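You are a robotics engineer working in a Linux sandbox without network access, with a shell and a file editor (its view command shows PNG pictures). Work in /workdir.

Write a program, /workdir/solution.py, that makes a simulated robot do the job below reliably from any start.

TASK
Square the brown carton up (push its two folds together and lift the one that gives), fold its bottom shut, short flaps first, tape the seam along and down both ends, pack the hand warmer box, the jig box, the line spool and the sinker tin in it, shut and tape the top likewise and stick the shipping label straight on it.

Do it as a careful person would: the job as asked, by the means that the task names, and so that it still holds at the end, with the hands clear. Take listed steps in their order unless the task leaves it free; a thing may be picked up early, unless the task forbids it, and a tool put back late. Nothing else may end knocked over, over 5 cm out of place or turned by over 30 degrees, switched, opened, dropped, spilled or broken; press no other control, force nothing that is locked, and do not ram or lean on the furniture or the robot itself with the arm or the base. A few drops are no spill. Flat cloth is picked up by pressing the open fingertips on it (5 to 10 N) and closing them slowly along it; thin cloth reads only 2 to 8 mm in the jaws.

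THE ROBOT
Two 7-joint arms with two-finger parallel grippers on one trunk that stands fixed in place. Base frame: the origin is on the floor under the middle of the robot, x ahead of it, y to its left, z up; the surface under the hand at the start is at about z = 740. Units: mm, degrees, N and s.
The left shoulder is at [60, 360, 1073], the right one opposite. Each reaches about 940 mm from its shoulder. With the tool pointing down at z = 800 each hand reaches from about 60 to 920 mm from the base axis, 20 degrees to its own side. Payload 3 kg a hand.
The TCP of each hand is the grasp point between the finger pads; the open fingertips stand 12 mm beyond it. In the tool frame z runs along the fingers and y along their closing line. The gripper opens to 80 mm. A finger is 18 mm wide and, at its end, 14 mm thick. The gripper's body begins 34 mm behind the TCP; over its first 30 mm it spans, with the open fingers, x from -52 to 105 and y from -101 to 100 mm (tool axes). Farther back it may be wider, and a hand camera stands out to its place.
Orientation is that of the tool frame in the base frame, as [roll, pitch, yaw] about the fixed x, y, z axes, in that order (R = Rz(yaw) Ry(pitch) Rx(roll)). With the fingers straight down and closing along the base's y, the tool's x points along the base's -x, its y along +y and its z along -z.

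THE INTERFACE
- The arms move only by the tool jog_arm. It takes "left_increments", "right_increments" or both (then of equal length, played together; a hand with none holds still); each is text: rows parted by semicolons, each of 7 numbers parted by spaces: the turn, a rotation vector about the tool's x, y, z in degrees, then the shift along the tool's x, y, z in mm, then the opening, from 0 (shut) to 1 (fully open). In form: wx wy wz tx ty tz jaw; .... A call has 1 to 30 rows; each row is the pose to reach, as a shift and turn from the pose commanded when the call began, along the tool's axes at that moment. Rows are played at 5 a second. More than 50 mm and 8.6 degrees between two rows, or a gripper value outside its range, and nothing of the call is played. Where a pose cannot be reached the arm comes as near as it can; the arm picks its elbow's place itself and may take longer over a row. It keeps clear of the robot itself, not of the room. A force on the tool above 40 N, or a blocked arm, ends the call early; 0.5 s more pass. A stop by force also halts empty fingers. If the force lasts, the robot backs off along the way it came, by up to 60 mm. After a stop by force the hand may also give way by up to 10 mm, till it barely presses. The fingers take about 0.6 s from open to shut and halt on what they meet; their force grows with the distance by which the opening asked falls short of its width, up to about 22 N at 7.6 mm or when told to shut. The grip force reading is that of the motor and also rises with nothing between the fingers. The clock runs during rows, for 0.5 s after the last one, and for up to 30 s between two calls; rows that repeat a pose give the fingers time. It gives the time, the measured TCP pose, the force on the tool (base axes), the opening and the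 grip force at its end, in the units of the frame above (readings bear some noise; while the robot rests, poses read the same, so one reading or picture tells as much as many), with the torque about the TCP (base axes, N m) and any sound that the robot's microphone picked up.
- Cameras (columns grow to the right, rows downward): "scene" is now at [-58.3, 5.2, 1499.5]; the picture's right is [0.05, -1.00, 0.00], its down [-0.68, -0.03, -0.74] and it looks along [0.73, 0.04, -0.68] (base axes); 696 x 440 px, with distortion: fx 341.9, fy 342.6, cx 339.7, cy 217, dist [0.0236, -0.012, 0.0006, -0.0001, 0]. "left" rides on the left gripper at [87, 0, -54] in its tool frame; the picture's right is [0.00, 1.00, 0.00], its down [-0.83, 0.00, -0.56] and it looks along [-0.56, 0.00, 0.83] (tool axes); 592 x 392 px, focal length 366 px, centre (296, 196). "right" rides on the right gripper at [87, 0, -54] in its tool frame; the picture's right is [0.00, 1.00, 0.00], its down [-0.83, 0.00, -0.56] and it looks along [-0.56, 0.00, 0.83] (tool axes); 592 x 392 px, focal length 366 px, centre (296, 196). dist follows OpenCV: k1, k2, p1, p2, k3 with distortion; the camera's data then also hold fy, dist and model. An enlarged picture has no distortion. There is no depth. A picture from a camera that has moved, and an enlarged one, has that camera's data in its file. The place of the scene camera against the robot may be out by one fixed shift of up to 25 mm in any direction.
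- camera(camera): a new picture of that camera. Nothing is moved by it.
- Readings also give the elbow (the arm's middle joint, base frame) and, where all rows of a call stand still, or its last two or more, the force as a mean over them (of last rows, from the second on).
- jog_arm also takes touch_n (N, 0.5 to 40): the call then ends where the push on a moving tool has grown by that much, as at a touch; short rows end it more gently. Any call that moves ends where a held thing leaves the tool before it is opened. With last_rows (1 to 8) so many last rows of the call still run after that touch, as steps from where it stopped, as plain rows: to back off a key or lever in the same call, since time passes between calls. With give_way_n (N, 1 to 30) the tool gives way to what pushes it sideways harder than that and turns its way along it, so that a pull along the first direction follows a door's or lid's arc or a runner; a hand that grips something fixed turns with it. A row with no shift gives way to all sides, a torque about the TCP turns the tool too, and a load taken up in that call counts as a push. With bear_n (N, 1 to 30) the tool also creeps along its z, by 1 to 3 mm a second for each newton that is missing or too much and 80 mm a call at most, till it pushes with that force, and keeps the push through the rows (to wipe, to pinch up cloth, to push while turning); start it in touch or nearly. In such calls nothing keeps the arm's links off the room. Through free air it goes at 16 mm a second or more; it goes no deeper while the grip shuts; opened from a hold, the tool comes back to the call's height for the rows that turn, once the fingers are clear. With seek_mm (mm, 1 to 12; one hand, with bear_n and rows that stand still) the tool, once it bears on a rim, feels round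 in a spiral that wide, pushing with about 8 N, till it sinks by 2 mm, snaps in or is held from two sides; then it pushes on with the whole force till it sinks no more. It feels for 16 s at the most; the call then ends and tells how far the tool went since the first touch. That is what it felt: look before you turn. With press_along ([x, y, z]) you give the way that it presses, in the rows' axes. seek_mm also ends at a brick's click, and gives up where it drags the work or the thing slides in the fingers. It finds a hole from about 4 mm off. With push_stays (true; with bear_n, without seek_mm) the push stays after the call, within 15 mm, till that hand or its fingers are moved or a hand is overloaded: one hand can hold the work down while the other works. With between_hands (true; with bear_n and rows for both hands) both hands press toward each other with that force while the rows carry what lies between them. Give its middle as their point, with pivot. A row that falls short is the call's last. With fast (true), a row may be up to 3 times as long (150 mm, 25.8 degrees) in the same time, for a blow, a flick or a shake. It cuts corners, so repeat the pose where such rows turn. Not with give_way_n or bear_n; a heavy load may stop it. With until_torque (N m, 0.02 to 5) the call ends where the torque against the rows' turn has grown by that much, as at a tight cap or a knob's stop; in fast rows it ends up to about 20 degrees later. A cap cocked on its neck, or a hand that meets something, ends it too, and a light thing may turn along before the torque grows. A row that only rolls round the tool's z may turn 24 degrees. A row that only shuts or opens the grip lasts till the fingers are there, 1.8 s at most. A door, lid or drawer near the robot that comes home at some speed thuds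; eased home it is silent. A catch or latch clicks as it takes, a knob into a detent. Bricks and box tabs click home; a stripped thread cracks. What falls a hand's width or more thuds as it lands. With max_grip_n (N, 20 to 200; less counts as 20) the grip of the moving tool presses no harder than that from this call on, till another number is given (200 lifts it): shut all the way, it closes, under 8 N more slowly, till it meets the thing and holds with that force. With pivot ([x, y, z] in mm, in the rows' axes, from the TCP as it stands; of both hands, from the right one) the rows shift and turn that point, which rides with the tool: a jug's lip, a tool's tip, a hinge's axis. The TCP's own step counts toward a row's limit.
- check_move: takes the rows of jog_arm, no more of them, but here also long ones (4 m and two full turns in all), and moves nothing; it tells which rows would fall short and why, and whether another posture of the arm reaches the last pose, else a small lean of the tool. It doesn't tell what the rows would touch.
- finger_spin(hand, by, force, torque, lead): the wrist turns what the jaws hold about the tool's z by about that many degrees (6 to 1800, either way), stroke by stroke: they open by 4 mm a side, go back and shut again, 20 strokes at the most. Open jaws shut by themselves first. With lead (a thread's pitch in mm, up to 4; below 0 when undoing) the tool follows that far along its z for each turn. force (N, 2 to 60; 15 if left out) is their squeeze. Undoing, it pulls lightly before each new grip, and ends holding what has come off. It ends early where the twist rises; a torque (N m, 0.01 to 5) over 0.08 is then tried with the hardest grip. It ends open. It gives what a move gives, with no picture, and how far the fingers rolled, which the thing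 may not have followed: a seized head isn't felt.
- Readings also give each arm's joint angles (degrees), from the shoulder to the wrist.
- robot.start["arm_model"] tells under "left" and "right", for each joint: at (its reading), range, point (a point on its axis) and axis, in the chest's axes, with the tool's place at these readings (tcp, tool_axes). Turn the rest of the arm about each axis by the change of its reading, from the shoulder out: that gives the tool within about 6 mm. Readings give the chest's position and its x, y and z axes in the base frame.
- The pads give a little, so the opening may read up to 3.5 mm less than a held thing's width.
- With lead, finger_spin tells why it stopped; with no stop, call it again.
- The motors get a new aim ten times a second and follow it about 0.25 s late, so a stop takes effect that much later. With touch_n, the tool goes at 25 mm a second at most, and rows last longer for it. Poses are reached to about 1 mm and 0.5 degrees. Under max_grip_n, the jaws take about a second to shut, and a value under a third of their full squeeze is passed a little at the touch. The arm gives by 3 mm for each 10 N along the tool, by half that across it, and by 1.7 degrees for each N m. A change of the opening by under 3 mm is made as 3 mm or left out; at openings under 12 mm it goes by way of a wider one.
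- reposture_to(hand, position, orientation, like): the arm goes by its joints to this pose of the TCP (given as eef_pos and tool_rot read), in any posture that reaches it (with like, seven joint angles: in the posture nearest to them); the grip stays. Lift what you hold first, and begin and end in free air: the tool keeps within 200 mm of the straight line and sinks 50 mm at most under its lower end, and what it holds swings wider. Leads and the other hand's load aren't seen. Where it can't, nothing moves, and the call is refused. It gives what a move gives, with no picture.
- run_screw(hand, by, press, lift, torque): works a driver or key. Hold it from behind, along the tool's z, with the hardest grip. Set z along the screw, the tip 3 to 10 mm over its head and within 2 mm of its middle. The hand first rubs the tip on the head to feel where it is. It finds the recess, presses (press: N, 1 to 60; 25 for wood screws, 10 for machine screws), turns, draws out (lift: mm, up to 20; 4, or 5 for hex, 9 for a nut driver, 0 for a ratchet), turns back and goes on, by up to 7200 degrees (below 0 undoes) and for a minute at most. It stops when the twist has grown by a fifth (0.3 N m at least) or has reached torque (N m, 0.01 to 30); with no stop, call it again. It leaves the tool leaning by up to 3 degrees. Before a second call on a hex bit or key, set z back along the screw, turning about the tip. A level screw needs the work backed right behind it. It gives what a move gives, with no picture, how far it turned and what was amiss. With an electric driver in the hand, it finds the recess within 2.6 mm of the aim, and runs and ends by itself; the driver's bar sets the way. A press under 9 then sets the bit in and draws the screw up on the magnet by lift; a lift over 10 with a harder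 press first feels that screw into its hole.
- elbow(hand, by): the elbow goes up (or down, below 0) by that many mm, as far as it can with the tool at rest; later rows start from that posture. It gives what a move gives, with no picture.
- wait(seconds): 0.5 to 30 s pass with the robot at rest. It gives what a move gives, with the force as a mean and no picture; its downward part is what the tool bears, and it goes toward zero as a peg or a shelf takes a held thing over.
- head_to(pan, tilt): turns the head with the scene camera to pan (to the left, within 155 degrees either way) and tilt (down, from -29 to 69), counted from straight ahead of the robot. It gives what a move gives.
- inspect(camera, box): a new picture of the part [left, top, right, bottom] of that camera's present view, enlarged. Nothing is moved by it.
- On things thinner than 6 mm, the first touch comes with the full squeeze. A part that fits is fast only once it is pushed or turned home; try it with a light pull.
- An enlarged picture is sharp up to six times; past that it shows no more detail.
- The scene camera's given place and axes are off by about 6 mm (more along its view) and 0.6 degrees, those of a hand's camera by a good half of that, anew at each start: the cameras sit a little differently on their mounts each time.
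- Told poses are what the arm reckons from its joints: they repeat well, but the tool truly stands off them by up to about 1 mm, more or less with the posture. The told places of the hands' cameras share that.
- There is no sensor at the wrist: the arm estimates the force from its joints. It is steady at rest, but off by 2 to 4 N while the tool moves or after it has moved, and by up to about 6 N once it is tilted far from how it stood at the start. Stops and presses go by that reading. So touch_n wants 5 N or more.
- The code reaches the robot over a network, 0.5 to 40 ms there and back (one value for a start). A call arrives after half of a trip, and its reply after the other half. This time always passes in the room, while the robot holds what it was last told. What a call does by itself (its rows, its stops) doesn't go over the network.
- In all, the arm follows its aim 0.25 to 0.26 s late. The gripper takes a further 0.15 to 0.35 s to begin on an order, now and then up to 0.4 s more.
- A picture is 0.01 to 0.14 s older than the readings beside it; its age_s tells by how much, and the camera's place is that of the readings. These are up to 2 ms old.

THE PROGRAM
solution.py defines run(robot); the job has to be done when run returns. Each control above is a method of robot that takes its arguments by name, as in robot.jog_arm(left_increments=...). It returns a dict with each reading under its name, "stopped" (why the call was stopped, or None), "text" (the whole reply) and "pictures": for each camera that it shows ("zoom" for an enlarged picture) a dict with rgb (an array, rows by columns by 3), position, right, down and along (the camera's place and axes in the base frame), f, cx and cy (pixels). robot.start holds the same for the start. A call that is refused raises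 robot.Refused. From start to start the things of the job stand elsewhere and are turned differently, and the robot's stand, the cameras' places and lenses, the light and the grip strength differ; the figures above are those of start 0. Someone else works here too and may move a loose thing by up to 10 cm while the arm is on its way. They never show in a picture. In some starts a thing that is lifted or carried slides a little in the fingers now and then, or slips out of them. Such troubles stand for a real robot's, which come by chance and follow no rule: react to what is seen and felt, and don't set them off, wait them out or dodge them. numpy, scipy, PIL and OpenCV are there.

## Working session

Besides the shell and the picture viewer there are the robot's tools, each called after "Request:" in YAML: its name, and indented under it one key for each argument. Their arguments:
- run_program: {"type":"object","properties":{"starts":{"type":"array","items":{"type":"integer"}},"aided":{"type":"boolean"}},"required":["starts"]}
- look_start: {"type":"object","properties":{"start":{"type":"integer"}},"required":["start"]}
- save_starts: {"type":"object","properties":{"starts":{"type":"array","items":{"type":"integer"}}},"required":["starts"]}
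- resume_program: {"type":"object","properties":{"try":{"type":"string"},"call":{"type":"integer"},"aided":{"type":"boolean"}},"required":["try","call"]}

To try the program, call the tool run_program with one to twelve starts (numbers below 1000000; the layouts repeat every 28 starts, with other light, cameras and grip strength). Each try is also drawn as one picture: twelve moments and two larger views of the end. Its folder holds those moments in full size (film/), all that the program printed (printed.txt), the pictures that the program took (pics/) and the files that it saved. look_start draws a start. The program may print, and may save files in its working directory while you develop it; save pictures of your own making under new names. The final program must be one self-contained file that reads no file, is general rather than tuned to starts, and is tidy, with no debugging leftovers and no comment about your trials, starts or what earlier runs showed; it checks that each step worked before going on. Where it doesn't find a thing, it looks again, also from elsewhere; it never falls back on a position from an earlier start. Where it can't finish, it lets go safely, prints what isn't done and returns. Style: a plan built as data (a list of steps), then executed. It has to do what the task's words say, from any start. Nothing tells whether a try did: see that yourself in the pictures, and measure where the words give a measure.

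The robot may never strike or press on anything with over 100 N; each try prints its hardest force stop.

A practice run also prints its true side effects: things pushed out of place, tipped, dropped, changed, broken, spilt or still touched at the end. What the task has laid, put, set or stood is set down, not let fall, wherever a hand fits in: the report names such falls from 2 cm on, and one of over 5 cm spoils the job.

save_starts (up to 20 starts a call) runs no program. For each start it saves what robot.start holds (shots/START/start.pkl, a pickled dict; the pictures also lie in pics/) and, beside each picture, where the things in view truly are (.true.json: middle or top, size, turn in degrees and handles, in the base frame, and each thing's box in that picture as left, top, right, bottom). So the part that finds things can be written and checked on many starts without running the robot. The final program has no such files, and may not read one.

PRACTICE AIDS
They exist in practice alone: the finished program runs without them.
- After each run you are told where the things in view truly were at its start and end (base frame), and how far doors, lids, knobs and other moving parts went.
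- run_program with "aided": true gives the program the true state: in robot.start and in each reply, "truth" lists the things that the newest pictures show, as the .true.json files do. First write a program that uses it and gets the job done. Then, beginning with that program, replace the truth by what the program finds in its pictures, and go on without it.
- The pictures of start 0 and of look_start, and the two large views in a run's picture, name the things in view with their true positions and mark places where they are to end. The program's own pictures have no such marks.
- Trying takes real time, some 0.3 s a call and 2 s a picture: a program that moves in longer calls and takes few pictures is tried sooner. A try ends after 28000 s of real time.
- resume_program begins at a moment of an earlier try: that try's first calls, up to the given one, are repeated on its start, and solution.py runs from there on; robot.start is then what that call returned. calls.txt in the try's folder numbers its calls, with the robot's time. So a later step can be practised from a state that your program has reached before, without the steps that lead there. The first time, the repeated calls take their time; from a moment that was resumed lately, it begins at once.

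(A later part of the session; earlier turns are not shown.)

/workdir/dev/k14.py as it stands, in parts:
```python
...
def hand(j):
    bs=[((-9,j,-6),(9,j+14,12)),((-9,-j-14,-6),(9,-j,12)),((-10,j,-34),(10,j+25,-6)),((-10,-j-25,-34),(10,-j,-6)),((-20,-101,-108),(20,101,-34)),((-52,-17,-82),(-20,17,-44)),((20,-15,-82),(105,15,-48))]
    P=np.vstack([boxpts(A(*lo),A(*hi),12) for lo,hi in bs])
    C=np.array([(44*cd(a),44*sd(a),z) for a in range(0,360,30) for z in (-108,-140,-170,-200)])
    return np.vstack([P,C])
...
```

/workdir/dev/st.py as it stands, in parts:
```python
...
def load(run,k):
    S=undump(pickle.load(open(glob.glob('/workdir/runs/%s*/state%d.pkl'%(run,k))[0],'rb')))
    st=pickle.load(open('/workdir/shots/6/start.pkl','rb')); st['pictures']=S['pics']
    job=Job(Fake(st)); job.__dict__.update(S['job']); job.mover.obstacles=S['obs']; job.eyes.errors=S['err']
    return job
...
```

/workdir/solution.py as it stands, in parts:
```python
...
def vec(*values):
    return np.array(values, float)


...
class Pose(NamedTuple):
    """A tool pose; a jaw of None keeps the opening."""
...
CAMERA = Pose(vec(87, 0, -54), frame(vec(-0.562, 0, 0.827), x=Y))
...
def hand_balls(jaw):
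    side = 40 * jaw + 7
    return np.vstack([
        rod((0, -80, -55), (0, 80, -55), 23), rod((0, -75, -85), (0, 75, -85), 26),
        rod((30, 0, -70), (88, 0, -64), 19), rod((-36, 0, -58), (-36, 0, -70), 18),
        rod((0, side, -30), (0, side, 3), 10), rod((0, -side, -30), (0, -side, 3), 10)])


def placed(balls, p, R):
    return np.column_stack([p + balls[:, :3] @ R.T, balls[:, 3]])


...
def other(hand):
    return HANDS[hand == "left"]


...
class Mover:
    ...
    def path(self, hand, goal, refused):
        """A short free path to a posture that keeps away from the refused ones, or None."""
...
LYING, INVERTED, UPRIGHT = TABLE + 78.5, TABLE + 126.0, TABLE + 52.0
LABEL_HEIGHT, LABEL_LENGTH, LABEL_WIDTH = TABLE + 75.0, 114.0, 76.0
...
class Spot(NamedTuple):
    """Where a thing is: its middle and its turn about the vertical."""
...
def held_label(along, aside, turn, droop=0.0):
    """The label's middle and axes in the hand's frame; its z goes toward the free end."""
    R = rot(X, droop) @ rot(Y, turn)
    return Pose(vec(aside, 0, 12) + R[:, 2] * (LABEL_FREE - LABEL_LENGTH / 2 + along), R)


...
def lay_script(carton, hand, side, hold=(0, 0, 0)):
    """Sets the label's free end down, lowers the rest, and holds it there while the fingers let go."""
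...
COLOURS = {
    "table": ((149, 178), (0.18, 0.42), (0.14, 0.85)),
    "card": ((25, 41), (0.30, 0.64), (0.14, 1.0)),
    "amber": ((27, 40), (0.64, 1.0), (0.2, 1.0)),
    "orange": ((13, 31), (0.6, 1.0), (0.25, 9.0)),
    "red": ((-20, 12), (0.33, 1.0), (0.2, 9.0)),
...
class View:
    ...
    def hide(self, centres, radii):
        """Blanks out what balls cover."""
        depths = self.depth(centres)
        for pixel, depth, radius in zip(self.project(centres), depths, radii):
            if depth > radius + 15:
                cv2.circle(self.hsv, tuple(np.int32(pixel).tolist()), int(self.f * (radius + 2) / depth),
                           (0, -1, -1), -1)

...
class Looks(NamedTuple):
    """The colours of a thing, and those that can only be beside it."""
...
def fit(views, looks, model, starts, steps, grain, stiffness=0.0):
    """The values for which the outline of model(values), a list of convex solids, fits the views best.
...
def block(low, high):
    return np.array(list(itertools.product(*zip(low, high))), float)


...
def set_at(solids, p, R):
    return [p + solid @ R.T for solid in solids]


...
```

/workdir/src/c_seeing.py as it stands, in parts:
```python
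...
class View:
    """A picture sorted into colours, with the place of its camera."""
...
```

```bash
cd /workdir && grep -h "stick the label on" runs/*/printed.txt | sort | uniq -c | sort -rn | head; grep -n "class Eyes" -A62 src/c_seeing.py; cat > dev/lab2.py <<'E'
import sys,glob,re,json,os
import numpy as np,cv2
from PIL import Image
sys.path.insert(0,'/workdir')
import solution as S
rows=[];ims=[]
for d in sorted(glob.glob('/workdir/runs/*')):
    if not os.path.exists(d+'/calls.txt') or int(d.split('/')[-1][:3])<85: continue
    L=[l.split() for l in open(d+'/calls.txt')]
    kinds=[l[3] for l in L if len(l)>3]
    idx=[k for k,x in enumerate(kinds) if x in('inspect','camera')]
    fs=sorted(glob.glob(d+'/pics/*.png'),key=lambda f:int(f.split('/')[-1].split('_')[0]))
    hit=[n for n,k in enumerate(idx) if kinds[k-3:k+1]==['inspect']*4 and kinds[k+1:k+12]==['jog_arm']*11]
    if '107_start141' in d: hit=[idx.index(594)]
    if not hit or len(idx)-hit[-1]>len(fs): continue
    f=fs[hit[-1]-len(idx)]
    pic=json.load(open(f[:-4]+'.json')); pic['rgb']=np.array(Image.open(f).convert('RGB'))
    sc=[g for g in fs if 'zoom' in g][0]; p0=json.load(open(sc[:-4]+'.json')); p0['rgb']=np.array(Image.open(sc).convert('RGB'))
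    v=S.View('x',pic,None)
    h=v.hsv[245:290,270:320].reshape(-1,3)
    print(d.split('/')[-1],f.split('/')[-1],np.percentile(h,[30,70],axis=0).T.round(2).ravel(),v.tint.round(2))
    ims.append(cv2.resize(pic['rgb'],(222,147),interpolation=cv2.INTER_AREA))
W=np.zeros((147*((len(ims)+6)//7),222*7,3),np.uint8)
for n,i in enumerate(ims): W[147*(n//7):147*(n//7+1),222*(n%7):222*(n%7+1)]=i
Image.fromarray(W).save('/workdir/pics/m.png')
E
python dev/lab2.py
```

```text
      7 stick the label on: the shipping label is nowhere to be seen
      1 stuck None   TROUBLE #699 stick the label on the label doesn't lie flat and straight on the carton
      1 stuck None   TROUBLE #672 stick the label on the label doesn't lie flat and straight on the carton
      1 stuck (array([623.2, 252.4]), np.float64(-75.5))   TROUBLE #645 stick the label on the label doesn't lie flat and straight on the carton
      1 stick the label on: the label isn't in the fingers
      1 stick the label on: stopped in row 28 (left hand): the force on the tool passed its limit at 40 N 
      1 rests 14979/0.90/0.00 9974/0.69/0.11 9136/0.71/0.16 11246/0.74/0.09 slip [ 0.1 -0.7 -1.1] -0.1 0.2 -0.8 -0.4 0.3 -5.6 -0.1 off 0/48 0/47 17@517 snap, rip, snap;   TROUBLE #619 stick the label on a hand ran into something
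      1 Not done: stick the label on; put the tape gun back
      1 Not done: square the carton up; stand it bottom up; fold the short bottom flaps; fold the long bottom flaps; tape the bottom; lay it on its side; stand it upright; bend the short top flaps apart; bend the long top flaps apart; pack the hand warmer box; pack the jig box; pack the line spool; pack the sinker tin; fold the short top flaps; fold the long top flaps; tape the top; stick the label on; put the tape gun back
      1 Not done: pack the sinker tin; fold the short top flaps; fold the long top flaps; tape the top; stick the label on; put the tape gun back
336:class Eyes:
337-    """Takes pictures and turns them into views."""
338-
339-    def __init__(self, mover):
340-        self.mover, self.robot = mover, mover.robot
341-        self.errors = {camera: np.zeros(6) for camera in ("scene", *HANDS)}
342-        self.frames = {camera: View(camera, self.robot.start["pictures"][camera], None) for camera in self.errors}
343-
344-    def view(self, camera, picture):
345-        view = View(camera, picture, self.frames[camera].tint)
346-        view.correct(self.errors[camera])
347-        for hand in HANDS:
348-            centres, radii = ARMS[hand].balls(self.mover.joints(hand), hand_balls(self.mover.gap(hand) / 80))
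349-            view.hide(centres[0], radii)
350-        return view
351-
352-    def whole(self, camera):
353-        self.frames[camera] = self.view(camera, self.robot.camera(camera=camera)["pictures"][camera])
354-        return self.frames[camera]
355-
356-    def turn_head(self, pan, tilt):
357-        self.mover.note(self.robot.head_to(pan=pan, tilt=tilt))
358-        self.whole("scene")
359-
360-    def frame_now(self, camera):
361-        """The camera's whole view as it stands now, without a new picture."""
362-        view = copy.copy(self.frames[camera])
363-        if camera in HANDS:
364-            hand = self.mover.measured(camera)
365-            view.p, view.R = hand.p + hand.R @ CAMERA.p, hand.R @ CAMERA.R
366-        return view
367-
368-    def zoom(self, camera, point, radius):
369-        """An enlarged view of a ball round a point."""
370-        view = self.frame_now(camera)
371-        half = np.clip(radius * view.f / max(view.depth(point), 30), 40, None) * vec(1.3, 1)
372-        half = np.minimum(half, view.size / 2)
373-        middle = np.clip(view.project(point), half, view.size - half)
374-        box = [int(value) for value in (*(middle - half), *(middle + half))]
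375-        return self.view(camera, self.robot.inspect(camera=camera, box=box)["pictures"]["zoom"])
376-
377-    def look(self, point, radius, cameras=("scene", *HANDS)):
378-        """Views of a place from those cameras that face it."""
379-        return [self.zoom(camera, point, radius) for camera in cameras
380-                if self.frame_now(camera).shows(point, 10)]
085_start56 655_zoom.png [36.28 37.92  0.12  0.13  0.84  0.9 ] [1.21 1.27 1.26]
085_start57 666_zoom.png [36.66 37.7   0.13  0.14  0.85  0.88] [1.01 1.03 1.02]
085_start58 652_zoom.png [31.19 33.16  0.11  0.12  0.88  0.92] [1.06 1.1  1.18]
085_start59 711_zoom.png [30.95 32.66  0.08  0.08  0.9   0.91] [1.28 1.26 1.23]
085_start61 674_zoom.png [8.821e+01 8.935e+01 4.000e-02 4.000e-02 7.400e-01 7.400e-01] [0.73 0.74 0.71]
085_start62 625_zoom.png [36.65 38.48  0.1   0.1   0.84  0.86] [0.93 0.95 0.98]
085_start63 618_zoom.png [35.19 35.85  0.16  0.17  0.8   0.83] [1.3  1.26 1.2 ]
085_start64 688_zoom.png [4.475e+01 6.586e+01 5.000e-02 7.000e-02 9.700e-01 9.800e-01] [0.98 1.01 1.05]
085_start65 607_zoom.png [36.66 38.13  0.14  0.15  0.82  0.84] [1.12 1.15 1.16]
085_start66 670_zoom.png [35.96 36.66  0.12  0.13  0.87  0.9 ] [1.09 1.11 1.12]
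085_start67 666_zoom.png [38.3  40.16  0.13  0.14  0.86  0.88] [1.21 1.23 1.27]
088_start60 876_zoom.png [37.65 40.01  0.1   0.1   0.74  0.77] [0.89 0.92 0.93]
089_start68 649_zoom.png [39.41 40.7   0.13  0.14  0.77  0.8 ] [1.1  1.05 1.02]
089_start69 622_zoom.png [38.71 42.62  0.08  0.08  0.8   0.84] [1.14 1.19 1.25]
089_start70 693_zoom.png [34.04 35.21  0.16  0.17  0.8   0.82] [1.15 1.22 1.27]
089_start71 647_zoom.png [35.67 36.93  0.15  0.16  0.85  0.88] [1.19 1.2  1.17]
089_start72 668_zoom.png [35.33 36.59  0.11  0.12  0.84  0.86] [1.05 1.08 1.05]
089_start73 702_zoom.png [38.56 39.68  0.1   0.1   0.93  0.94] [1.11 1.1  1.05]
089_start74 650_zoom.png [33.39 35.65  0.11  0.11  0.84  0.87] [1.12 1.09 1.09]
089_start75 627_zoom.png [39.61 41.31  0.1   0.11  0.82  0.85] [1.03 1.08 1.06]
089_start76 710_zoom.png [25.68 29.41  0.06  0.07  0.86  0.88] [1.19 1.15 1.13]
089_start77 656_zoom.png [35.76 36.82  0.11  0.12  0.9   0.93] [1.1  1.09 1.1 ]
089_start78 683_zoom.png [34.6  36.23  0.09  0.09  0.95  0.97] [1.3  1.27 1.24]
089_start79 788_zoom.png [29.96 31.66  0.14  0.15  0.92  0.95] [1.22 1.17 1.22]
090_start80 641_zoom.png [39.16 41.07  0.14  0.15  0.76  0.77] [1.05 1.07 1.12]
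090_start81 728_zoom.png [40.82 42.7   0.14  0.15  0.78  0.8 ] [1.13 1.13 1.13]
090_start82 665_zoom.png [39.99 40.9   0.14  0.14  0.84  0.86] [0.92 0.96 0.93]
090_start83 625_zoom.png [37.55 38.94  0.11  0.12  0.8   0.82] [1.26 1.28 1.25]
090_start84 670_zoom.png [37.33 38.41  0.15  0.16  0.82  0.85] [1.13 1.13 1.09]
090_start85 685_zoom.png [35.16 37.41  0.11  0.11  0.83  0.86] [1.12 1.15 1.16]
090_start86 674_zoom.png [35.19 37.59  0.06  0.07  0.88  0.9 ] [1.25 1.26 1.27]
090_start87 711_zoom.png [37.63 38.46  0.12  0.13  0.75  0.78] [1.05 1.08 1.1 ]
090_start88 722_zoom.png [36.07 38.01  0.1   0.1   1.02  1.05] [1.22 1.25 1.3 ]
090_start90 680_zoom.png [39.6  40.7   0.14  0.14  0.89  0.91] [1.1  1.12 1.03]
090_start91 641_zoom.png [34.28 36.19  0.14  0.15  0.85  0.88] [1.28 1.28 1.26]
091_start100 622_zoom.png [38.32 39.78  0.14  0.16  0.76  0.82] [1.08 1.05 1.02]
091_start101 698_zoom.png [37.4  39.7   0.11  0.12  0.88  0.9 ] [1.03 1.04 1.03]
091_start117 691_zoom.png [38.49 41.35  0.08  0.09  0.87  0.89] [1.05 1.09 1.09]
091_start89 690_zoom.png [35.43 36.79  0.12  0.13  0.82  0.85] [0.97 0.96 0.97]
091_start92 694_zoom.png [38.75 40.09  0.07  0.08  0.93  0.95] [1.06 1.15 1.21]
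091_start93 659_zoom.png [35.17 37.42  0.13  0.14  0.87  0.9 ] [1.34 1.33 1.3 ]
091_start94 708_zoom.png [39.43 41.13  0.11  0.12  0.81  0.84] [1.1  1.14 1.18]
091_start95 694_zoom.png [39.12 40.44  0.11  0.12  0.84  0.86] [1.03 1.1  1.09]
091_start96 670_zoom.png [37.8  40.36  0.11  0.13  0.83  0.85] [0.89 0.93 0.93]
091_start97 599_zoom.png [38.77 40.93  0.11  0.12  0.81  0.84] [0.93 0.92 0.91]
091_start98 724_zoom.png [35.59 36.72  0.13  0.14  0.82  0.85] [1.   0.98 0.93]
091_start99 656_zoom.png [35.37 39.38  0.05  0.06  0.83  0.86] [1.1  1.18 1.24]
094_start102 658_zoom.png [35.47 36.79  0.14  0.15  0.83  0.86] [1.01 1.02 0.99]
094_start103 615_zoom.png [36.69 39.14  0.11  0.12  0.8   0.83] [1.25 1.32 1.29]
094_start104 748_zoom.png [35.66 36.93  0.16  0.17  0.74  0.76] [1.21 1.2  1.17]
094_start105 668_zoom.png [39.56 41.35  0.12  0.13  0.85  0.87] [1.18 1.26 1.3 ]
094_start106 709_zoom.png [37.11 38.36  0.12  0.12  0.91  0.92] [1.21 1.22 1.24]
094_start107 691_zoom.png [34.78 35.44  0.16  0.16  0.87  0.9 ] [1.22 1.2  1.16]
094_start108 675_zoom.png [38.25 39.99  0.07  0.08  0.86  0.9 ] [1.09 1.08 1.08]
094_start109 769_zoom.png [35.28 37.33  0.11  0.12  0.84  0.86] [1.12 1.14 1.15]
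094_start110 672_zoom.png [32.22 33.68  0.13  0.13  0.89  0.91] [1.24 1.21 1.18]
094_start111 624_zoom.png [42.69 43.55  0.12  0.13  0.75  0.78] [0.93 0.91 0.94]
094_start112 684_zoom.png [37.78 38.94  0.13  0.13  0.81  0.83] [1.12 1.2  1.27]
094_start113 646_zoom.png [34.17 36.84  0.11  0.12  0.82  0.84] [1.2  1.23 1.24]
095_start114 696_zoom.png [36.97 38.    0.14  0.15  0.77  0.79] [1.07 1.14 1.2 ]
095_start115 677_zoom.png [36.51 37.48  0.13  0.13  0.81  0.83] [0.91 0.92 0.9 ]
095_start116 694_zoom.png [32.42 34.59  0.09  0.1   1.04  1.08] [1.19 1.2  1.17]
095_start118 644_zoom.png [35.91 37.43  0.15  0.15  0.78  0.81] [1.21 1.17 1.13]
095_start119 635_zoom.png [36.93 38.07  0.15  0.15  0.83  0.86] [1.24 1.22 1.15]
095_start120 689_zoom.png [34.6  36.75  0.15  0.16  0.84  0.86] [1.32 1.34 1.33]
095_start121 654_zoom.png [41.33 43.03  0.11  0.12  0.81  0.83] [1.03 1.05 1.09]
095_start145 684_zoom.png [34.71 36.83  0.09  0.09  0.87  0.89] [1.02 1.08 1.09]
096_start122 668_zoom.png [32.25 35.64  0.08  0.09  0.9   0.93] [1.19 1.22 1.29]
096_start124 659_zoom.png [31.73 37.69  0.05  0.06  0.76  0.86] [1.14 1.14 1.13]
096_start125 689_zoom.png [36.6  37.84  0.1   0.1   0.84  0.86] [1.12 1.13 1.19]
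096_start126 699_zoom.png [32.71 34.58  0.13  0.14  0.87  0.89] [1.32 1.34 1.39]
096_start127 682_zoom.png [32.56 34.74  0.14  0.15  0.8   0.83] [1.3  1.23 1.18]
096_start128 666_zoom.png [38.48 40.13  0.14  0.15  0.8   0.83] [1.18 1.15 1.1 ]
096_start129 706_zoom.png [38.4  41.82  0.09  0.1   0.91  0.93] [1.35 1.18 1.11]
097_start123 745_zoom.png [33.96 34.88  0.14  0.15  0.87  0.92] [1.23 1.2  1.2 ]
102_start123 868_zoom.png [36.78 37.46  0.13  0.14  0.87  0.92] [1.09 1.06 1.06]
104_start123 1072_zoom.png [36.73 37.44  0.15  0.15  0.85  0.87] [1.09 1.05 1.05]
107_start130 648_zoom.png [33.6  34.81  0.13  0.14  0.84  0.86] [1.16 1.16 1.19]
107_start131 626_zoom.png [41.52 42.67  0.13  0.13  0.82  0.85] [1.21 1.28 1.26]
107_start132 702_zoom.png [36.81 37.92  0.16  0.16  0.76  0.79] [1.01 1.   0.92]
107_start133 777_zoom.png [39.23 39.95  0.14  0.15  0.81  0.84] [1.   1.   0.98]
107_start134 705_zoom.png [37.41 38.55  0.11  0.11  0.87  0.9 ] [1.14 1.18 1.16]
107_start135 745_zoom.png [36.47 38.53  0.12  0.13  0.76  0.78] [1.14 1.24 1.32]
107_start136 638_zoom.png [38.67 40.33  0.12  0.12  0.8   0.82] [1.26 1.24 1.22]
107_start137 742_zoom.png [39.87 43.13  0.09  0.09  0.84  0.86] [1.2  1.25 1.22]
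107_start138 743_zoom.png [34.89 36.05  0.13  0.13  0.9   0.92] [1.23 1.25 1.27]
107_start139 621_zoom.png [41.   42.63  0.13  0.13  0.8   0.83] [1.1  1.09 1.  ]
107_start140 673_zoom.png [33.95 35.02  0.11  0.12  0.81  0.83] [1.   1.06 1.13]
107_start141 648_zoom.png [38.39 40.33  0.14  0.15  0.77  0.8 ] [1.15 1.23 1.32]
```

View /workdir/pics/m.png

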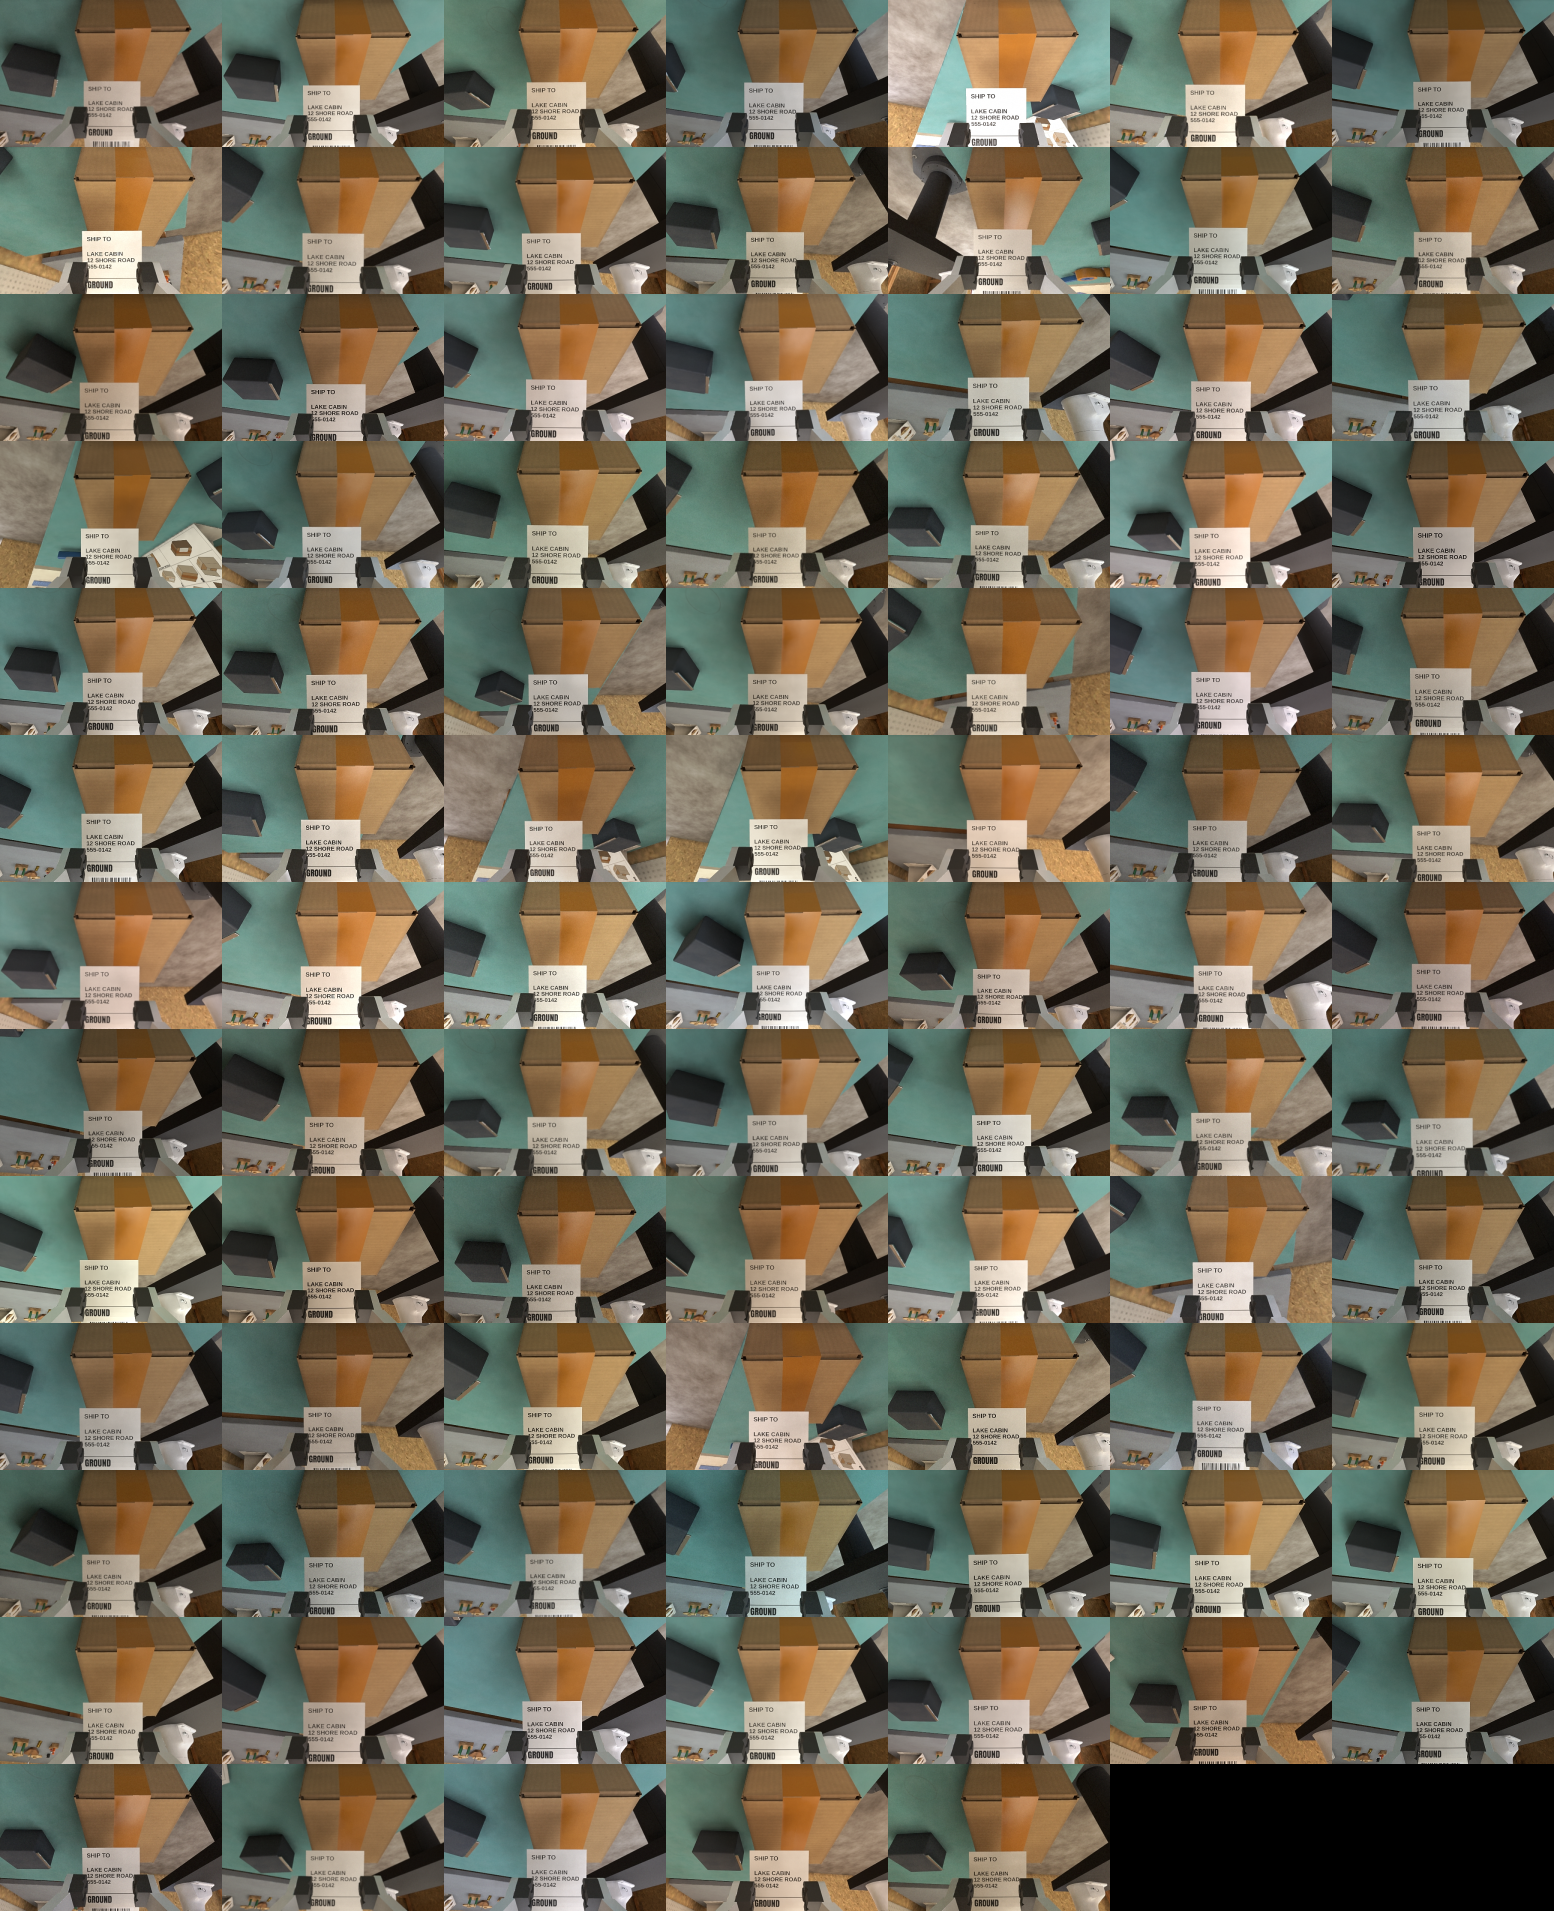

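```bash
cd /workdir && cat > dev/lab3.py <<'E'
import sys,glob,re,json,os
import numpy as np,cv2
from PIL import Image
sys.path.insert(0,'/workdir')
import solution as S
from solution import *
def load(f):
    pic=json.load(open(f[:-4]+'.json')); pic['rgb']=np.array(Image.open(f).convert('RGB')); return pic
S.COLOURS['paper']=((-60,300),(0.0,0.24),(float(sys.argv[1]),9.0))
for d in sorted(glob.glob('/workdir/runs/*')):
    if not os.path.exists(d+'/calls.txt') or int(d.split('/')[-1][:3])<89: continue
    L=[l.split() for l in open(d+'/calls.txt')]
    kinds=[l[3] for l in L if len(l)>3]
    idx=[k for k,x in enumerate(kinds) if x in('inspect','camera')]
    fs=sorted(glob.glob(d+'/pics/*.png'),key=lambda f:int(f.split('/')[-1].split('_')[0]))
    hit=[n for n,k in enumerate(idx) if kinds[k-3:k+1]==['inspect']*4 and kinds[k+1:k+12]==['jog_arm']*11]
    if '107_start141' in d: hit=[idx.index(594)]
    if not hit or len(idx)-hit[-1]>len(fs): continue
    n=len(fs)+hit[-1]-len(idx); pic=load(fs[n])
    helper='right' if pic['along'][1]>0 else 'left'; holder=other(helper)
    tint=None
    for g in fs[:n]:
        if g.endswith(helper+'.png'): tint=View('x',load(g),tint).tint
    v=View('x',pic,tint)
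    sc=lay_script(Spot(vec(700,0,UPRIGHT),100),holder,1)[0]; A,B=sc[holder][0],sc[helper][0]
    cR=B.R@CAMERA.R; cp=B.p+B.R@CAMERA.p
    T=v.R@cR.T; hand=Pose(v.p+T@(A.p-cp),T@A.R)
    Bp=v.p+T@(B.p-cp); balls=placed(hand_balls(0.45),Bp,T@B.R); v.hide(balls[:,:3],balls[:,3])
    balls=placed(hand_balls(0.),hand.p,hand.R); v.hide(balls[:,:3],balls[:,3])
    sheet = [block((-LABEL_WIDTH / 2, 0, -LABEL_LENGTH / 2), (LABEL_WIDTH / 2, 0, LABEL_LENGTH / 2))]
    def model(values):
        held = held_label(*values)
        return set_at(sheet, hand.p + hand.R @ held.p, hand.R @ held.R)
    out=[]
    for c in ('white','paper'):
        f=fit([v], Looks((c,), ("table", "card", "amber", "dark")), model,[(0, 0, 0, 0)], (4, 3, 3, 4), 0.7, (3, 1, 1, 10))
        out.append('%5.1f %5.1f %5.1f %5.1f  %.2f %.2f'%(*f.values,f.seen,f.wrong))
    print(d.split('start')[-1].rjust(3),'v=%.2f'%np.median(v.hsv[245:290,270:320,2]),' | '.join(out))
E
python dev/lab3.py 0.5; grep -n "def holds" -A8 src/*.py; grep -n "raise \(Trouble\|NoWay\|NoRoom\|Slip\)" src/[a-f]*.py
```

```text
 68 v=0.78  12.5   3.2   0.1   9.2  0.68 0.02 |  13.4   2.8   0.1   7.1  0.75 0.02
 69 v=0.82   7.2   0.0  -0.0   9.6  0.70 0.02 |   9.4  -1.7   0.1   4.6  0.76 0.03
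 70 v=0.75   3.3   2.5  -0.4   6.9  0.65 0.00 |   4.1   2.6  -0.5   5.5  0.77 0.00
 71 v=0.87   1.9  -3.8  -0.2   5.8  0.69 0.00 |   3.2  -4.5   0.0   3.7  0.73 0.01
 72 v=0.85   8.6  -0.8  -0.7   4.8  0.71 0.00 |   9.0  -1.7   0.0   4.1  0.77 0.00
 73 v=0.93   5.0   3.8   0.2   9.2  0.72 0.01 |   5.5   3.7   0.4   8.6  0.79 0.01
 74 v=0.86  11.6   0.5  -0.0   4.1  0.71 0.02 |  12.1   1.1  -0.3   3.7  0.77 0.02
 75 v=0.83   5.4  -0.1  -0.1   6.0  0.71 0.01 |   6.3  -0.2  -0.2   4.6  0.77 0.01
 76 v=0.87   8.5   5.0   0.0   4.1  0.72 0.02 |   9.4   5.1   0.0   3.4  0.77 0.02
 77 v=0.82   4.0   1.8  -0.0   9.7  0.71 0.01 |   4.5   1.8  -0.1   8.8  0.76 0.01
 78 v=0.96   6.6   1.6  -0.0   7.7  0.73 0.01 |   7.1   1.7   0.0   7.3  0.78 0.01
 79 v=0.94  10.7  -2.0  -0.8   3.9  0.73 0.00 |  11.0  -1.6  -1.0   3.5  0.78 0.00
 80 v=0.76   5.7  -0.8  -0.0   8.8  0.67 0.00 |   6.6  -1.0   0.0   6.3  0.77 0.01
 81 v=0.79   7.6   0.2  -0.7  10.3  0.69 0.01 |   8.1   0.6  -0.9   9.1  0.76 0.01
 82 v=0.85   7.1   1.1   0.1   4.7  0.72 0.00 |   8.0   0.9   0.1   3.1  0.80 0.00
 83 v=0.82   8.0  -1.0   0.0   4.2  0.70 0.01 |   8.2  -0.7   0.0   3.6  0.73 0.01
 84 v=0.83   9.0  -2.2  -0.0   6.4  0.70 0.00 |   9.4  -2.0  -0.0   5.5  0.74 0.00
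 85 v=0.85   7.0  -4.9   0.1   4.9  0.69 0.00 |   7.8  -4.7   0.0   4.2  0.74 0.00
 86 v=0.89   6.3  -4.2  -0.0   6.9  0.71 0.01 |   7.1  -4.1   0.0   6.0  0.76 0.01
 87 v=0.77   6.7  -1.2   0.0   6.9  0.67 0.00 |   7.6  -0.2  -0.6   5.5  0.75 0.00
 88 v=1.04   7.8   3.5  -0.4   5.4  0.77 0.00 |   8.5   2.6   0.1   4.2  0.82 0.00
 90 v=0.90   9.4  -0.3   0.0   6.7  0.73 0.01 |   9.8   0.7  -0.5   6.2  0.79 0.01
 91 v=0.87  15.2   3.6  -0.5   5.0  0.72 0.00 |  15.7   4.0  -0.7   4.0  0.78 0.00
100 v=0.81  16.4  -1.2   0.0   6.0  0.70 0.01 |  17.1  -0.9   0.0   5.3  0.76 0.01
101 v=0.89   8.2   3.0  -0.0   7.4  0.71 0.01 |   8.8   3.0   0.0   6.8  0.75 0.01
117 v=0.88   6.1   1.5   0.2   9.8  0.72 0.01 |   6.4   2.0  -0.0   8.7  0.78 0.01
 89 v=0.84   8.3  -2.1   0.0   9.0  0.71 0.01 |   8.7  -1.5  -0.4   8.4  0.77 0.01
 92 v=0.94   9.0   3.4  -0.5   5.7  0.73 0.01 |   9.3   4.3  -0.9   5.1  0.79 0.01
 93 v=0.89   7.3   4.3   0.0   7.1  0.72 0.01 |   8.1   5.0  -0.5   6.1  0.79 0.01
 94 v=0.82   0.1   2.4  -0.2   8.5  0.69 0.00 |   0.8   2.9  -0.5   7.5  0.77 0.00
 95 v=0.86   9.3   1.7  -0.0   7.0  0.73 0.00 |   9.8   2.8  -0.6   6.5  0.82 0.00
 96 v=0.84  10.0   2.3  -0.0   4.8  0.71 0.01 |  10.8   2.2   0.0   3.7  0.76 0.01
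 97 v=0.82   9.2  -3.7  -0.0   9.2  0.69 0.03 |  10.1  -4.3   0.1   6.8  0.74 0.03
 98 v=0.84   8.4  -5.3   0.1  10.7  0.68 0.04 |   9.8  -5.9   0.0   7.4  0.75 0.05
 99 v=0.85   4.4  -2.9  -0.7  10.0  0.68 0.02 |   7.6  -3.8  -1.3   3.2  0.72 0.03
102 v=0.84   9.5  -1.5  -0.7   8.3  0.70 0.01 |   9.9  -0.9  -1.0   7.4  0.78 0.01
103 v=0.82  11.7   2.2  -0.2   7.6  0.70 0.00 |  12.0   2.0   0.0   6.5  0.77 0.00
104 v=0.75  11.2  -2.8   0.0   9.3  0.67 0.02 |  11.8  -2.9   0.2   8.4  0.73 0.02
105 v=0.66   3.4  -5.4   2.1   7.0  0.33 0.00 |   4.6  -2.2   0.0   5.9  0.71 0.00
106 v=0.91   4.9  -2.4  -0.3   6.2  0.73 0.00 |   5.3  -1.8  -0.6   5.6  0.80 0.00
107 v=0.89   7.0  -0.7   0.0   6.4  0.72 0.00 |   7.6  -0.7   0.0   5.1  0.80 0.00
108 v=0.88   6.8  -4.1   0.4   7.6  0.71 0.02 |   8.1  -4.1   0.0   4.9  0.76 0.02
109 v=0.85  10.0  -0.3  -0.0   6.9  0.70 0.01 |  10.3  -0.1   0.0   5.9  0.79 0.01
110 v=0.90   5.4   0.2   0.7   2.4  0.74 0.00 |   6.2   1.3   0.0   1.6  0.80 0.00
111 v=0.77   8.9   1.2   0.6   8.7  0.68 0.00 |   9.9   1.7   0.2   6.6  0.74 0.01
112 v=0.82   6.6   1.0   0.2   8.1  0.68 0.02 |   7.2   1.2   0.1   7.5  0.73 0.02
113 v=0.83   3.7   4.5   0.0   7.5  0.70 0.00 |   3.8   4.7   0.0   6.8  0.74 0.00
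114 v=0.78  10.9   1.9  -0.0   5.7  0.70 0.00 |  11.9   1.8   0.0   4.1  0.78 0.00
115 v=0.82   8.2  -0.1   0.1   8.8  0.70 0.00 |   9.0   0.0   0.0   7.2  0.78 0.00
116 v=1.07   8.1  -2.6  -0.0   4.5  0.75 0.00 |   8.6  -2.5  -0.0   3.4  0.80 0.00
118 v=0.79   8.5  -0.9   0.2   9.6  0.68 0.01 |   9.8  -1.1   0.0   7.0  0.73 0.02
119 v=0.85   9.1   1.0   0.0   4.3  0.72 0.01 |   9.5   1.1   0.0   3.6  0.77 0.01
120 v=0.85   8.4   0.8  -0.0   9.7  0.70 0.00 |   8.5   1.3  -0.0   8.8  0.76 0.00
121 v=0.82   8.9   2.8   0.0   7.8  0.70 0.01 |   9.9   2.2   0.0   5.2  0.74 0.01
145 v=0.98   4.8  -0.7  -1.0   5.7  0.74 0.00 |   5.2  -1.1  -0.7   5.3  0.80 0.00
122 v=0.91   7.3   3.0  -0.4   8.8  0.71 0.02 |   7.8   2.7  -0.1   8.4  0.74 0.02
124 v=0.85  16.5  -0.9  -0.1   9.2  0.72 0.03 |  16.9  -1.0   0.0   8.3  0.79 0.03
125 v=0.85  10.6  -2.1   0.0   5.4  0.71 0.01 |  11.3  -2.1   0.0   4.4  0.78 0.01
126 v=0.73   7.3  -0.2   0.0   9.9  0.63 0.01 |   8.0  -0.5  -0.0   8.6  0.76 0.01
127 v=0.81   5.7  -1.7   0.1   6.6  0.70 0.01 |   6.3  -1.5   0.0   5.4  0.75 0.01
128 v=0.82   8.5   0.4   0.1   9.4  0.70 0.01 |   9.5   0.2   0.0   7.1  0.79 0.02
129 v=0.92   8.0   1.3   0.0   4.0  0.73 0.02 |   8.7   1.7  -0.3   3.1  0.76 0.02
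123 v=0.89   9.6  -1.0   0.8   6.0  0.71 0.00 |  10.2  -0.2   0.3   5.2  0.75 0.00
123 v=0.89   9.0   1.2  -0.3   5.2  0.71 0.01 |   9.4   1.7  -0.5   4.6  0.75 0.01
123 v=0.86   5.5   0.7  -0.6   5.2  0.70 0.00 |   6.0   1.2  -0.9   4.3  0.75 0.00
130 v=0.85   8.1  -2.2  -0.1   6.2  0.71 0.01 |   8.4  -2.0  -0.0   5.5  0.78 0.01
131 v=0.83   9.7  -1.5   0.0   3.3  0.71 0.00 |  10.3  -0.4  -0.6   2.5  0.79 0.00
132 v=0.77   9.2   3.0   0.3   7.0  0.69 0.02 |   9.5   3.3   0.2   6.0  0.74 0.02
133 v=0.72   9.4   2.6   0.1   5.4  0.65 0.00 |  10.3   2.7   0.1   4.0  0.75 0.00
134 v=0.89  11.7  -0.4   0.0   5.0  0.73 0.01 |  12.0  -0.1  -0.0   4.5  0.79 0.01
135 v=0.75   9.0   4.4  -0.0  10.2  0.66 0.03 |   9.2   4.2   0.0   9.2  0.73 0.03
136 v=0.81   8.0   2.6   0.0   8.8  0.70 0.02 |   8.7   2.2  -0.1   6.4  0.74 0.02
137 v=0.85   8.8  -1.0   0.4  10.2  0.68 0.02 |   9.5  -0.4   0.0   9.1  0.74 0.02
138 v=0.91   6.1  -2.6  -0.3   7.4  0.73 0.01 |   8.3  -2.2  -1.4   3.3  0.78 0.02
139 v=0.82   8.4  -1.8  -0.4   5.9  0.70 0.02 |   8.8  -2.3  -0.1   4.9  0.77 0.02
140 v=0.81   6.2  -2.2  -0.4   7.2  0.68 0.01 |   6.6  -1.8  -0.5   6.5  0.75 0.01
141 v=0.57  -6.4   3.0  -2.9   3.2  0.01 0.02 |   3.7   0.8   0.5   9.7  0.66 0.02
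src/e_work.py:228:    def holds(self, hand):
src/e_work.py-229-        return self.mover.gap(hand) > self.thickness(self.held[hand]) - 6
src/e_work.py-230-
src/e_work.py-231-    def check_hold(self, hand):
src/e_work.py-232-        if not self.holds(hand):
src/e_work.py-233-            raise Trouble("the %s isn't in the fingers" % self.held[hand])
src/e_work.py-234-
src/e_work.py-235-    def topple(self, name):
src/e_work.py-236-        """Lays a thing that has landed on its edge flat again; the gun goes on its plate."""
src/a_core.py:430:            raise Trouble(stopped.split("(the")[0])
src/a_core.py:437:                raise Trouble("the %s hand fell short of its pose" % hand)
src/a_core.py:580:            raise Trouble(self.last["stopped"].split("(the")[0])
src/a_core.py:593:            raise NoWay("the poses are out of reach")
src/a_core.py:599:                    raise NoWay("there is no free way for the %s hand" % hand)
src/a_core.py:603:                    raise NoWay("there is no free way for the %s hand" % hand)
src/a_core.py:614:                raise Trouble("a hand ran into something")
src/d_job.py:118:        raise Trouble("the %s is nowhere to be seen" % name)
src/d_job.py:189:                raise Trouble("the carton isn't as it should be")
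src/d_job.py:227:            raise Trouble("the carton is nowhere to be seen")
src/e_work.py:119:            raise NoRoom("there is no room to square the carton up")
src/e_work.py:145:            raise NoRoom("there is no place to work on the carton")
src/e_work.py:164:        raise Trouble("there is no free place for the %s" % name)
src/e_work.py:233:            raise Trouble("the %s isn't in the fingers" % self.held[hand])
src/e_work.py:281:            raise Trouble("the %s lies where the hand can't get at it" % name)
src/e_work.py:322:                raise Trouble("the hand came down on something beside the %s" % name)
src/e_work.py:327:            raise Trouble("the fingers missed the %s" % name)
src/e_work.py:351:        raise Trouble("there is no room to turn the tape gun over")
src/e_work.py:400:            raise Trouble("the %s can't be taken" % name)
src/e_work.py:422:            raise Trouble("the %s isn't where it was put" % name)
src/e_work.py:446:        raise Trouble("things keep getting in the way")
src/e_work.py:459:        raise Trouble("the carton doesn't stay where it is")
src/e_work.py:477:            raise Trouble("the flat carton isn't where it can be squared up")
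src/e_work.py:484:            raise Trouble("the carton has been moved")
src/e_work.py:487:            raise Trouble("the fingers missed the carton's folds")
src/e_work.py:493:            raise Trouble("the carton's corners are at %.0f degrees" % self.form.corner)
src/e_work.py:508:            raise Trouble("the carton doesn't stand")
src/e_work.py:516:                raise NoRoom("there is no place to lay the carton")
src/e_work.py:520:            raise Trouble("the carton doesn't lie on its side")
src/e_work.py:605:            raise Trouble("the %s flaps don't stay apart" % kind)
src/e_work.py:617:            raise Trouble("the %s flaps don't stay folded" % kind)
src/e_work.py:626:            raise Trouble("the tape gun has slid in the fingers")
src/e_work.py:636:            raise Trouble("the tape's end doesn't stick")
src/e_work.py:712:            raise Trouble("there is no tape on " + ", ".join(bare or ["the flaps"]))
src/e_work.py:742:            raise Trouble("the hand doesn't get down into the carton")
src/e_work.py:747:            raise Trouble("the %s isn't in the carton" % name)
src/e_work.py:771:            raise NoRoom("there is no room to take the label")
src/e_work.py:789:            raise Trouble("the label isn't in the fingers")
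src/e_work.py:813:            raise Trouble("the way to the label doesn't come clear")
src/e_work.py:838:            raise Trouble("the label doesn't lie flat and straight on the carton")
```

```bash
cd /workdir && python dev/lab3.py 0.42 | awk -F'|' '{print $2}' | python -c "
import sys,numpy as np
a=np.array([[float(x) for x in l.split()] for l in sys.stdin]); print(a.min(0),a.mean(0).round(2),a.max(0),a.std(0).round(2))"
cat > dev/tint.py <<'E'
import sys,glob,re,json,os
import numpy as np,cv2
from PIL import Image
from multiprocessing import Pool
sys.path.insert(0,'/workdir')
import solution as S
from solution import *
cv2.setNumThreads(1)
def load(f):
    pic=json.load(open(f[:-4]+'.json')); pic['rgb']=np.array(Image.open(f).convert('RGB')); return pic
def one(d):
    fs=sorted(glob.glob(d+'/pics/*.png'),key=lambda f:int(f.split('/')[-1].split('_')[0]))
    tint={};rows=[]
    for f in fs[:230]:
        pic=load(f); kind=f[:-4].split('_')[-1]
        cam=kind
        if kind=='zoom':
            if pic['position'][0]<150: cam='scene'
            else: continue
        v=View(cam,pic,tint.get(cam))
        rows.append((f,cam,v))
        if kind!='zoom': tint[cam]=v.tint
    out=[]
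    for f,cam,v in rows:
        h,s,val=cv2.split(v.hsv)
        card=(h>25)&(h<41)&(s>.3)&(s<.64)&(val>.14); amb=(h>27)&(h<40)&(s>.64)&(val>.2); tab=(h>149)&(h<178)&(s>.18)&(s<.42)&(val>.14)
        out.append((f[14:],cam,v.tint.mean(),card.mean(),(val[card]>1).mean() if card.any() else 0,amb.mean(),(val[amb]>1).mean() if amb.any() else 0,tab.mean(),(val[tab]>.85).mean() if tab.any() else 0))
    return out
ds=sorted(glob.glob('/workdir/runs/09[456]_*')+glob.glob('/workdir/runs/107_*'))
with Pool(4) as p: R=sum(p.map(one,ds),[])
for name,a,b in (('card',3,4),('amber',5,6),('table',7,8)):
    X=[r for r in R if r[a]>0.02]; X.sort(key=lambda r:-r[b])
    print(name,len(X),[(r[0],round(r[a],2),round(r[b],2)) for r in X[:8]])
E
nproc; time python dev/tint.py
```

```text
[  0.9   -5.5   -4.9  -10.8    0.71   0.  ] [ 8.88  0.28 -0.26  5.54  0.79  0.01] [19.6   5.5   0.6   9.2   0.83  0.05] [3.01 2.52 0.64 2.62 0.02 0.01]
2
card 3273 [('107_start139/pics/220_right.png', np.float64(0.12), np.float64(0.19)), ('107_start135/pics/495_left.png', np.float64(0.6), np.float64(0.11)), ('094_start106/pics/254_right.png', np.float64(0.17), np.float64(0.11)), ('107_start136/pics/565_right.png', np.float64(0.17), np.float64(0.11)), ('096_start129/pics/592_right.png', np.float64(0.14), np.float64(0.1)), ('095_start116/pics/242_right.png', np.float64(0.11), np.float64(0.1)), ('096_start129/pics/265_right.png', np.float64(0.1), np.float64(0.09)), ('107_start131/pics/226_right.png', np.float64(0.11), np.float64(0.08))]
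amber 1055 [('094_start102/pics/011_zoom.png', np.float64(0.03), np.float64(0.0)), ('094_start102/pics/196_right.png', np.float64(0.04), np.float64(0.0)), ('094_start102/pics/198_right.png', np.float64(0.08), np.float64(0.0)), ('094_start102/pics/201_right.png', np.float64(0.08), np.float64(0.0)), ('094_start102/pics/219_right.png', np.float64(0.13), np.float64(0.0)), ('094_start102/pics/263_right.png', np.float64(0.04), np.float64(0.0)), ('094_start102/pics/268_zoom.png', np.float64(0.03), np.float64(0.0)), ('094_start102/pics/273_right.png', np.float64(0.03), np.float64(0.0))]
table 3802 [('107_start135/pics/495_left.png', np.float64(0.17), np.float64(0.47)), ('094_start102/pics/000_scene.png', np.float64(0.1), np.float64(0.0)), ('094_start102/pics/000_left.png', np.float64(0.59), np.float64(0.0)), ('094_start102/pics/000_right.png', np.float64(0.41), np.float64(0.0)), ('094_start102/pics/007_scene.png', np.float64(0.1), np.float64(0.0)), ('094_start102/pics/008_zoom.png', np.float64(0.34), np.float64(0.0)), ('094_start102/pics/009_zoom.png', np.float64(0.66), np.float64(0.0)), ('094_start102/pics/010_zoom.png', np.float64(0.5), np.float64(0.0))]
real	1m16.292s
user	2m14.420s
sys	0m10.228s
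```

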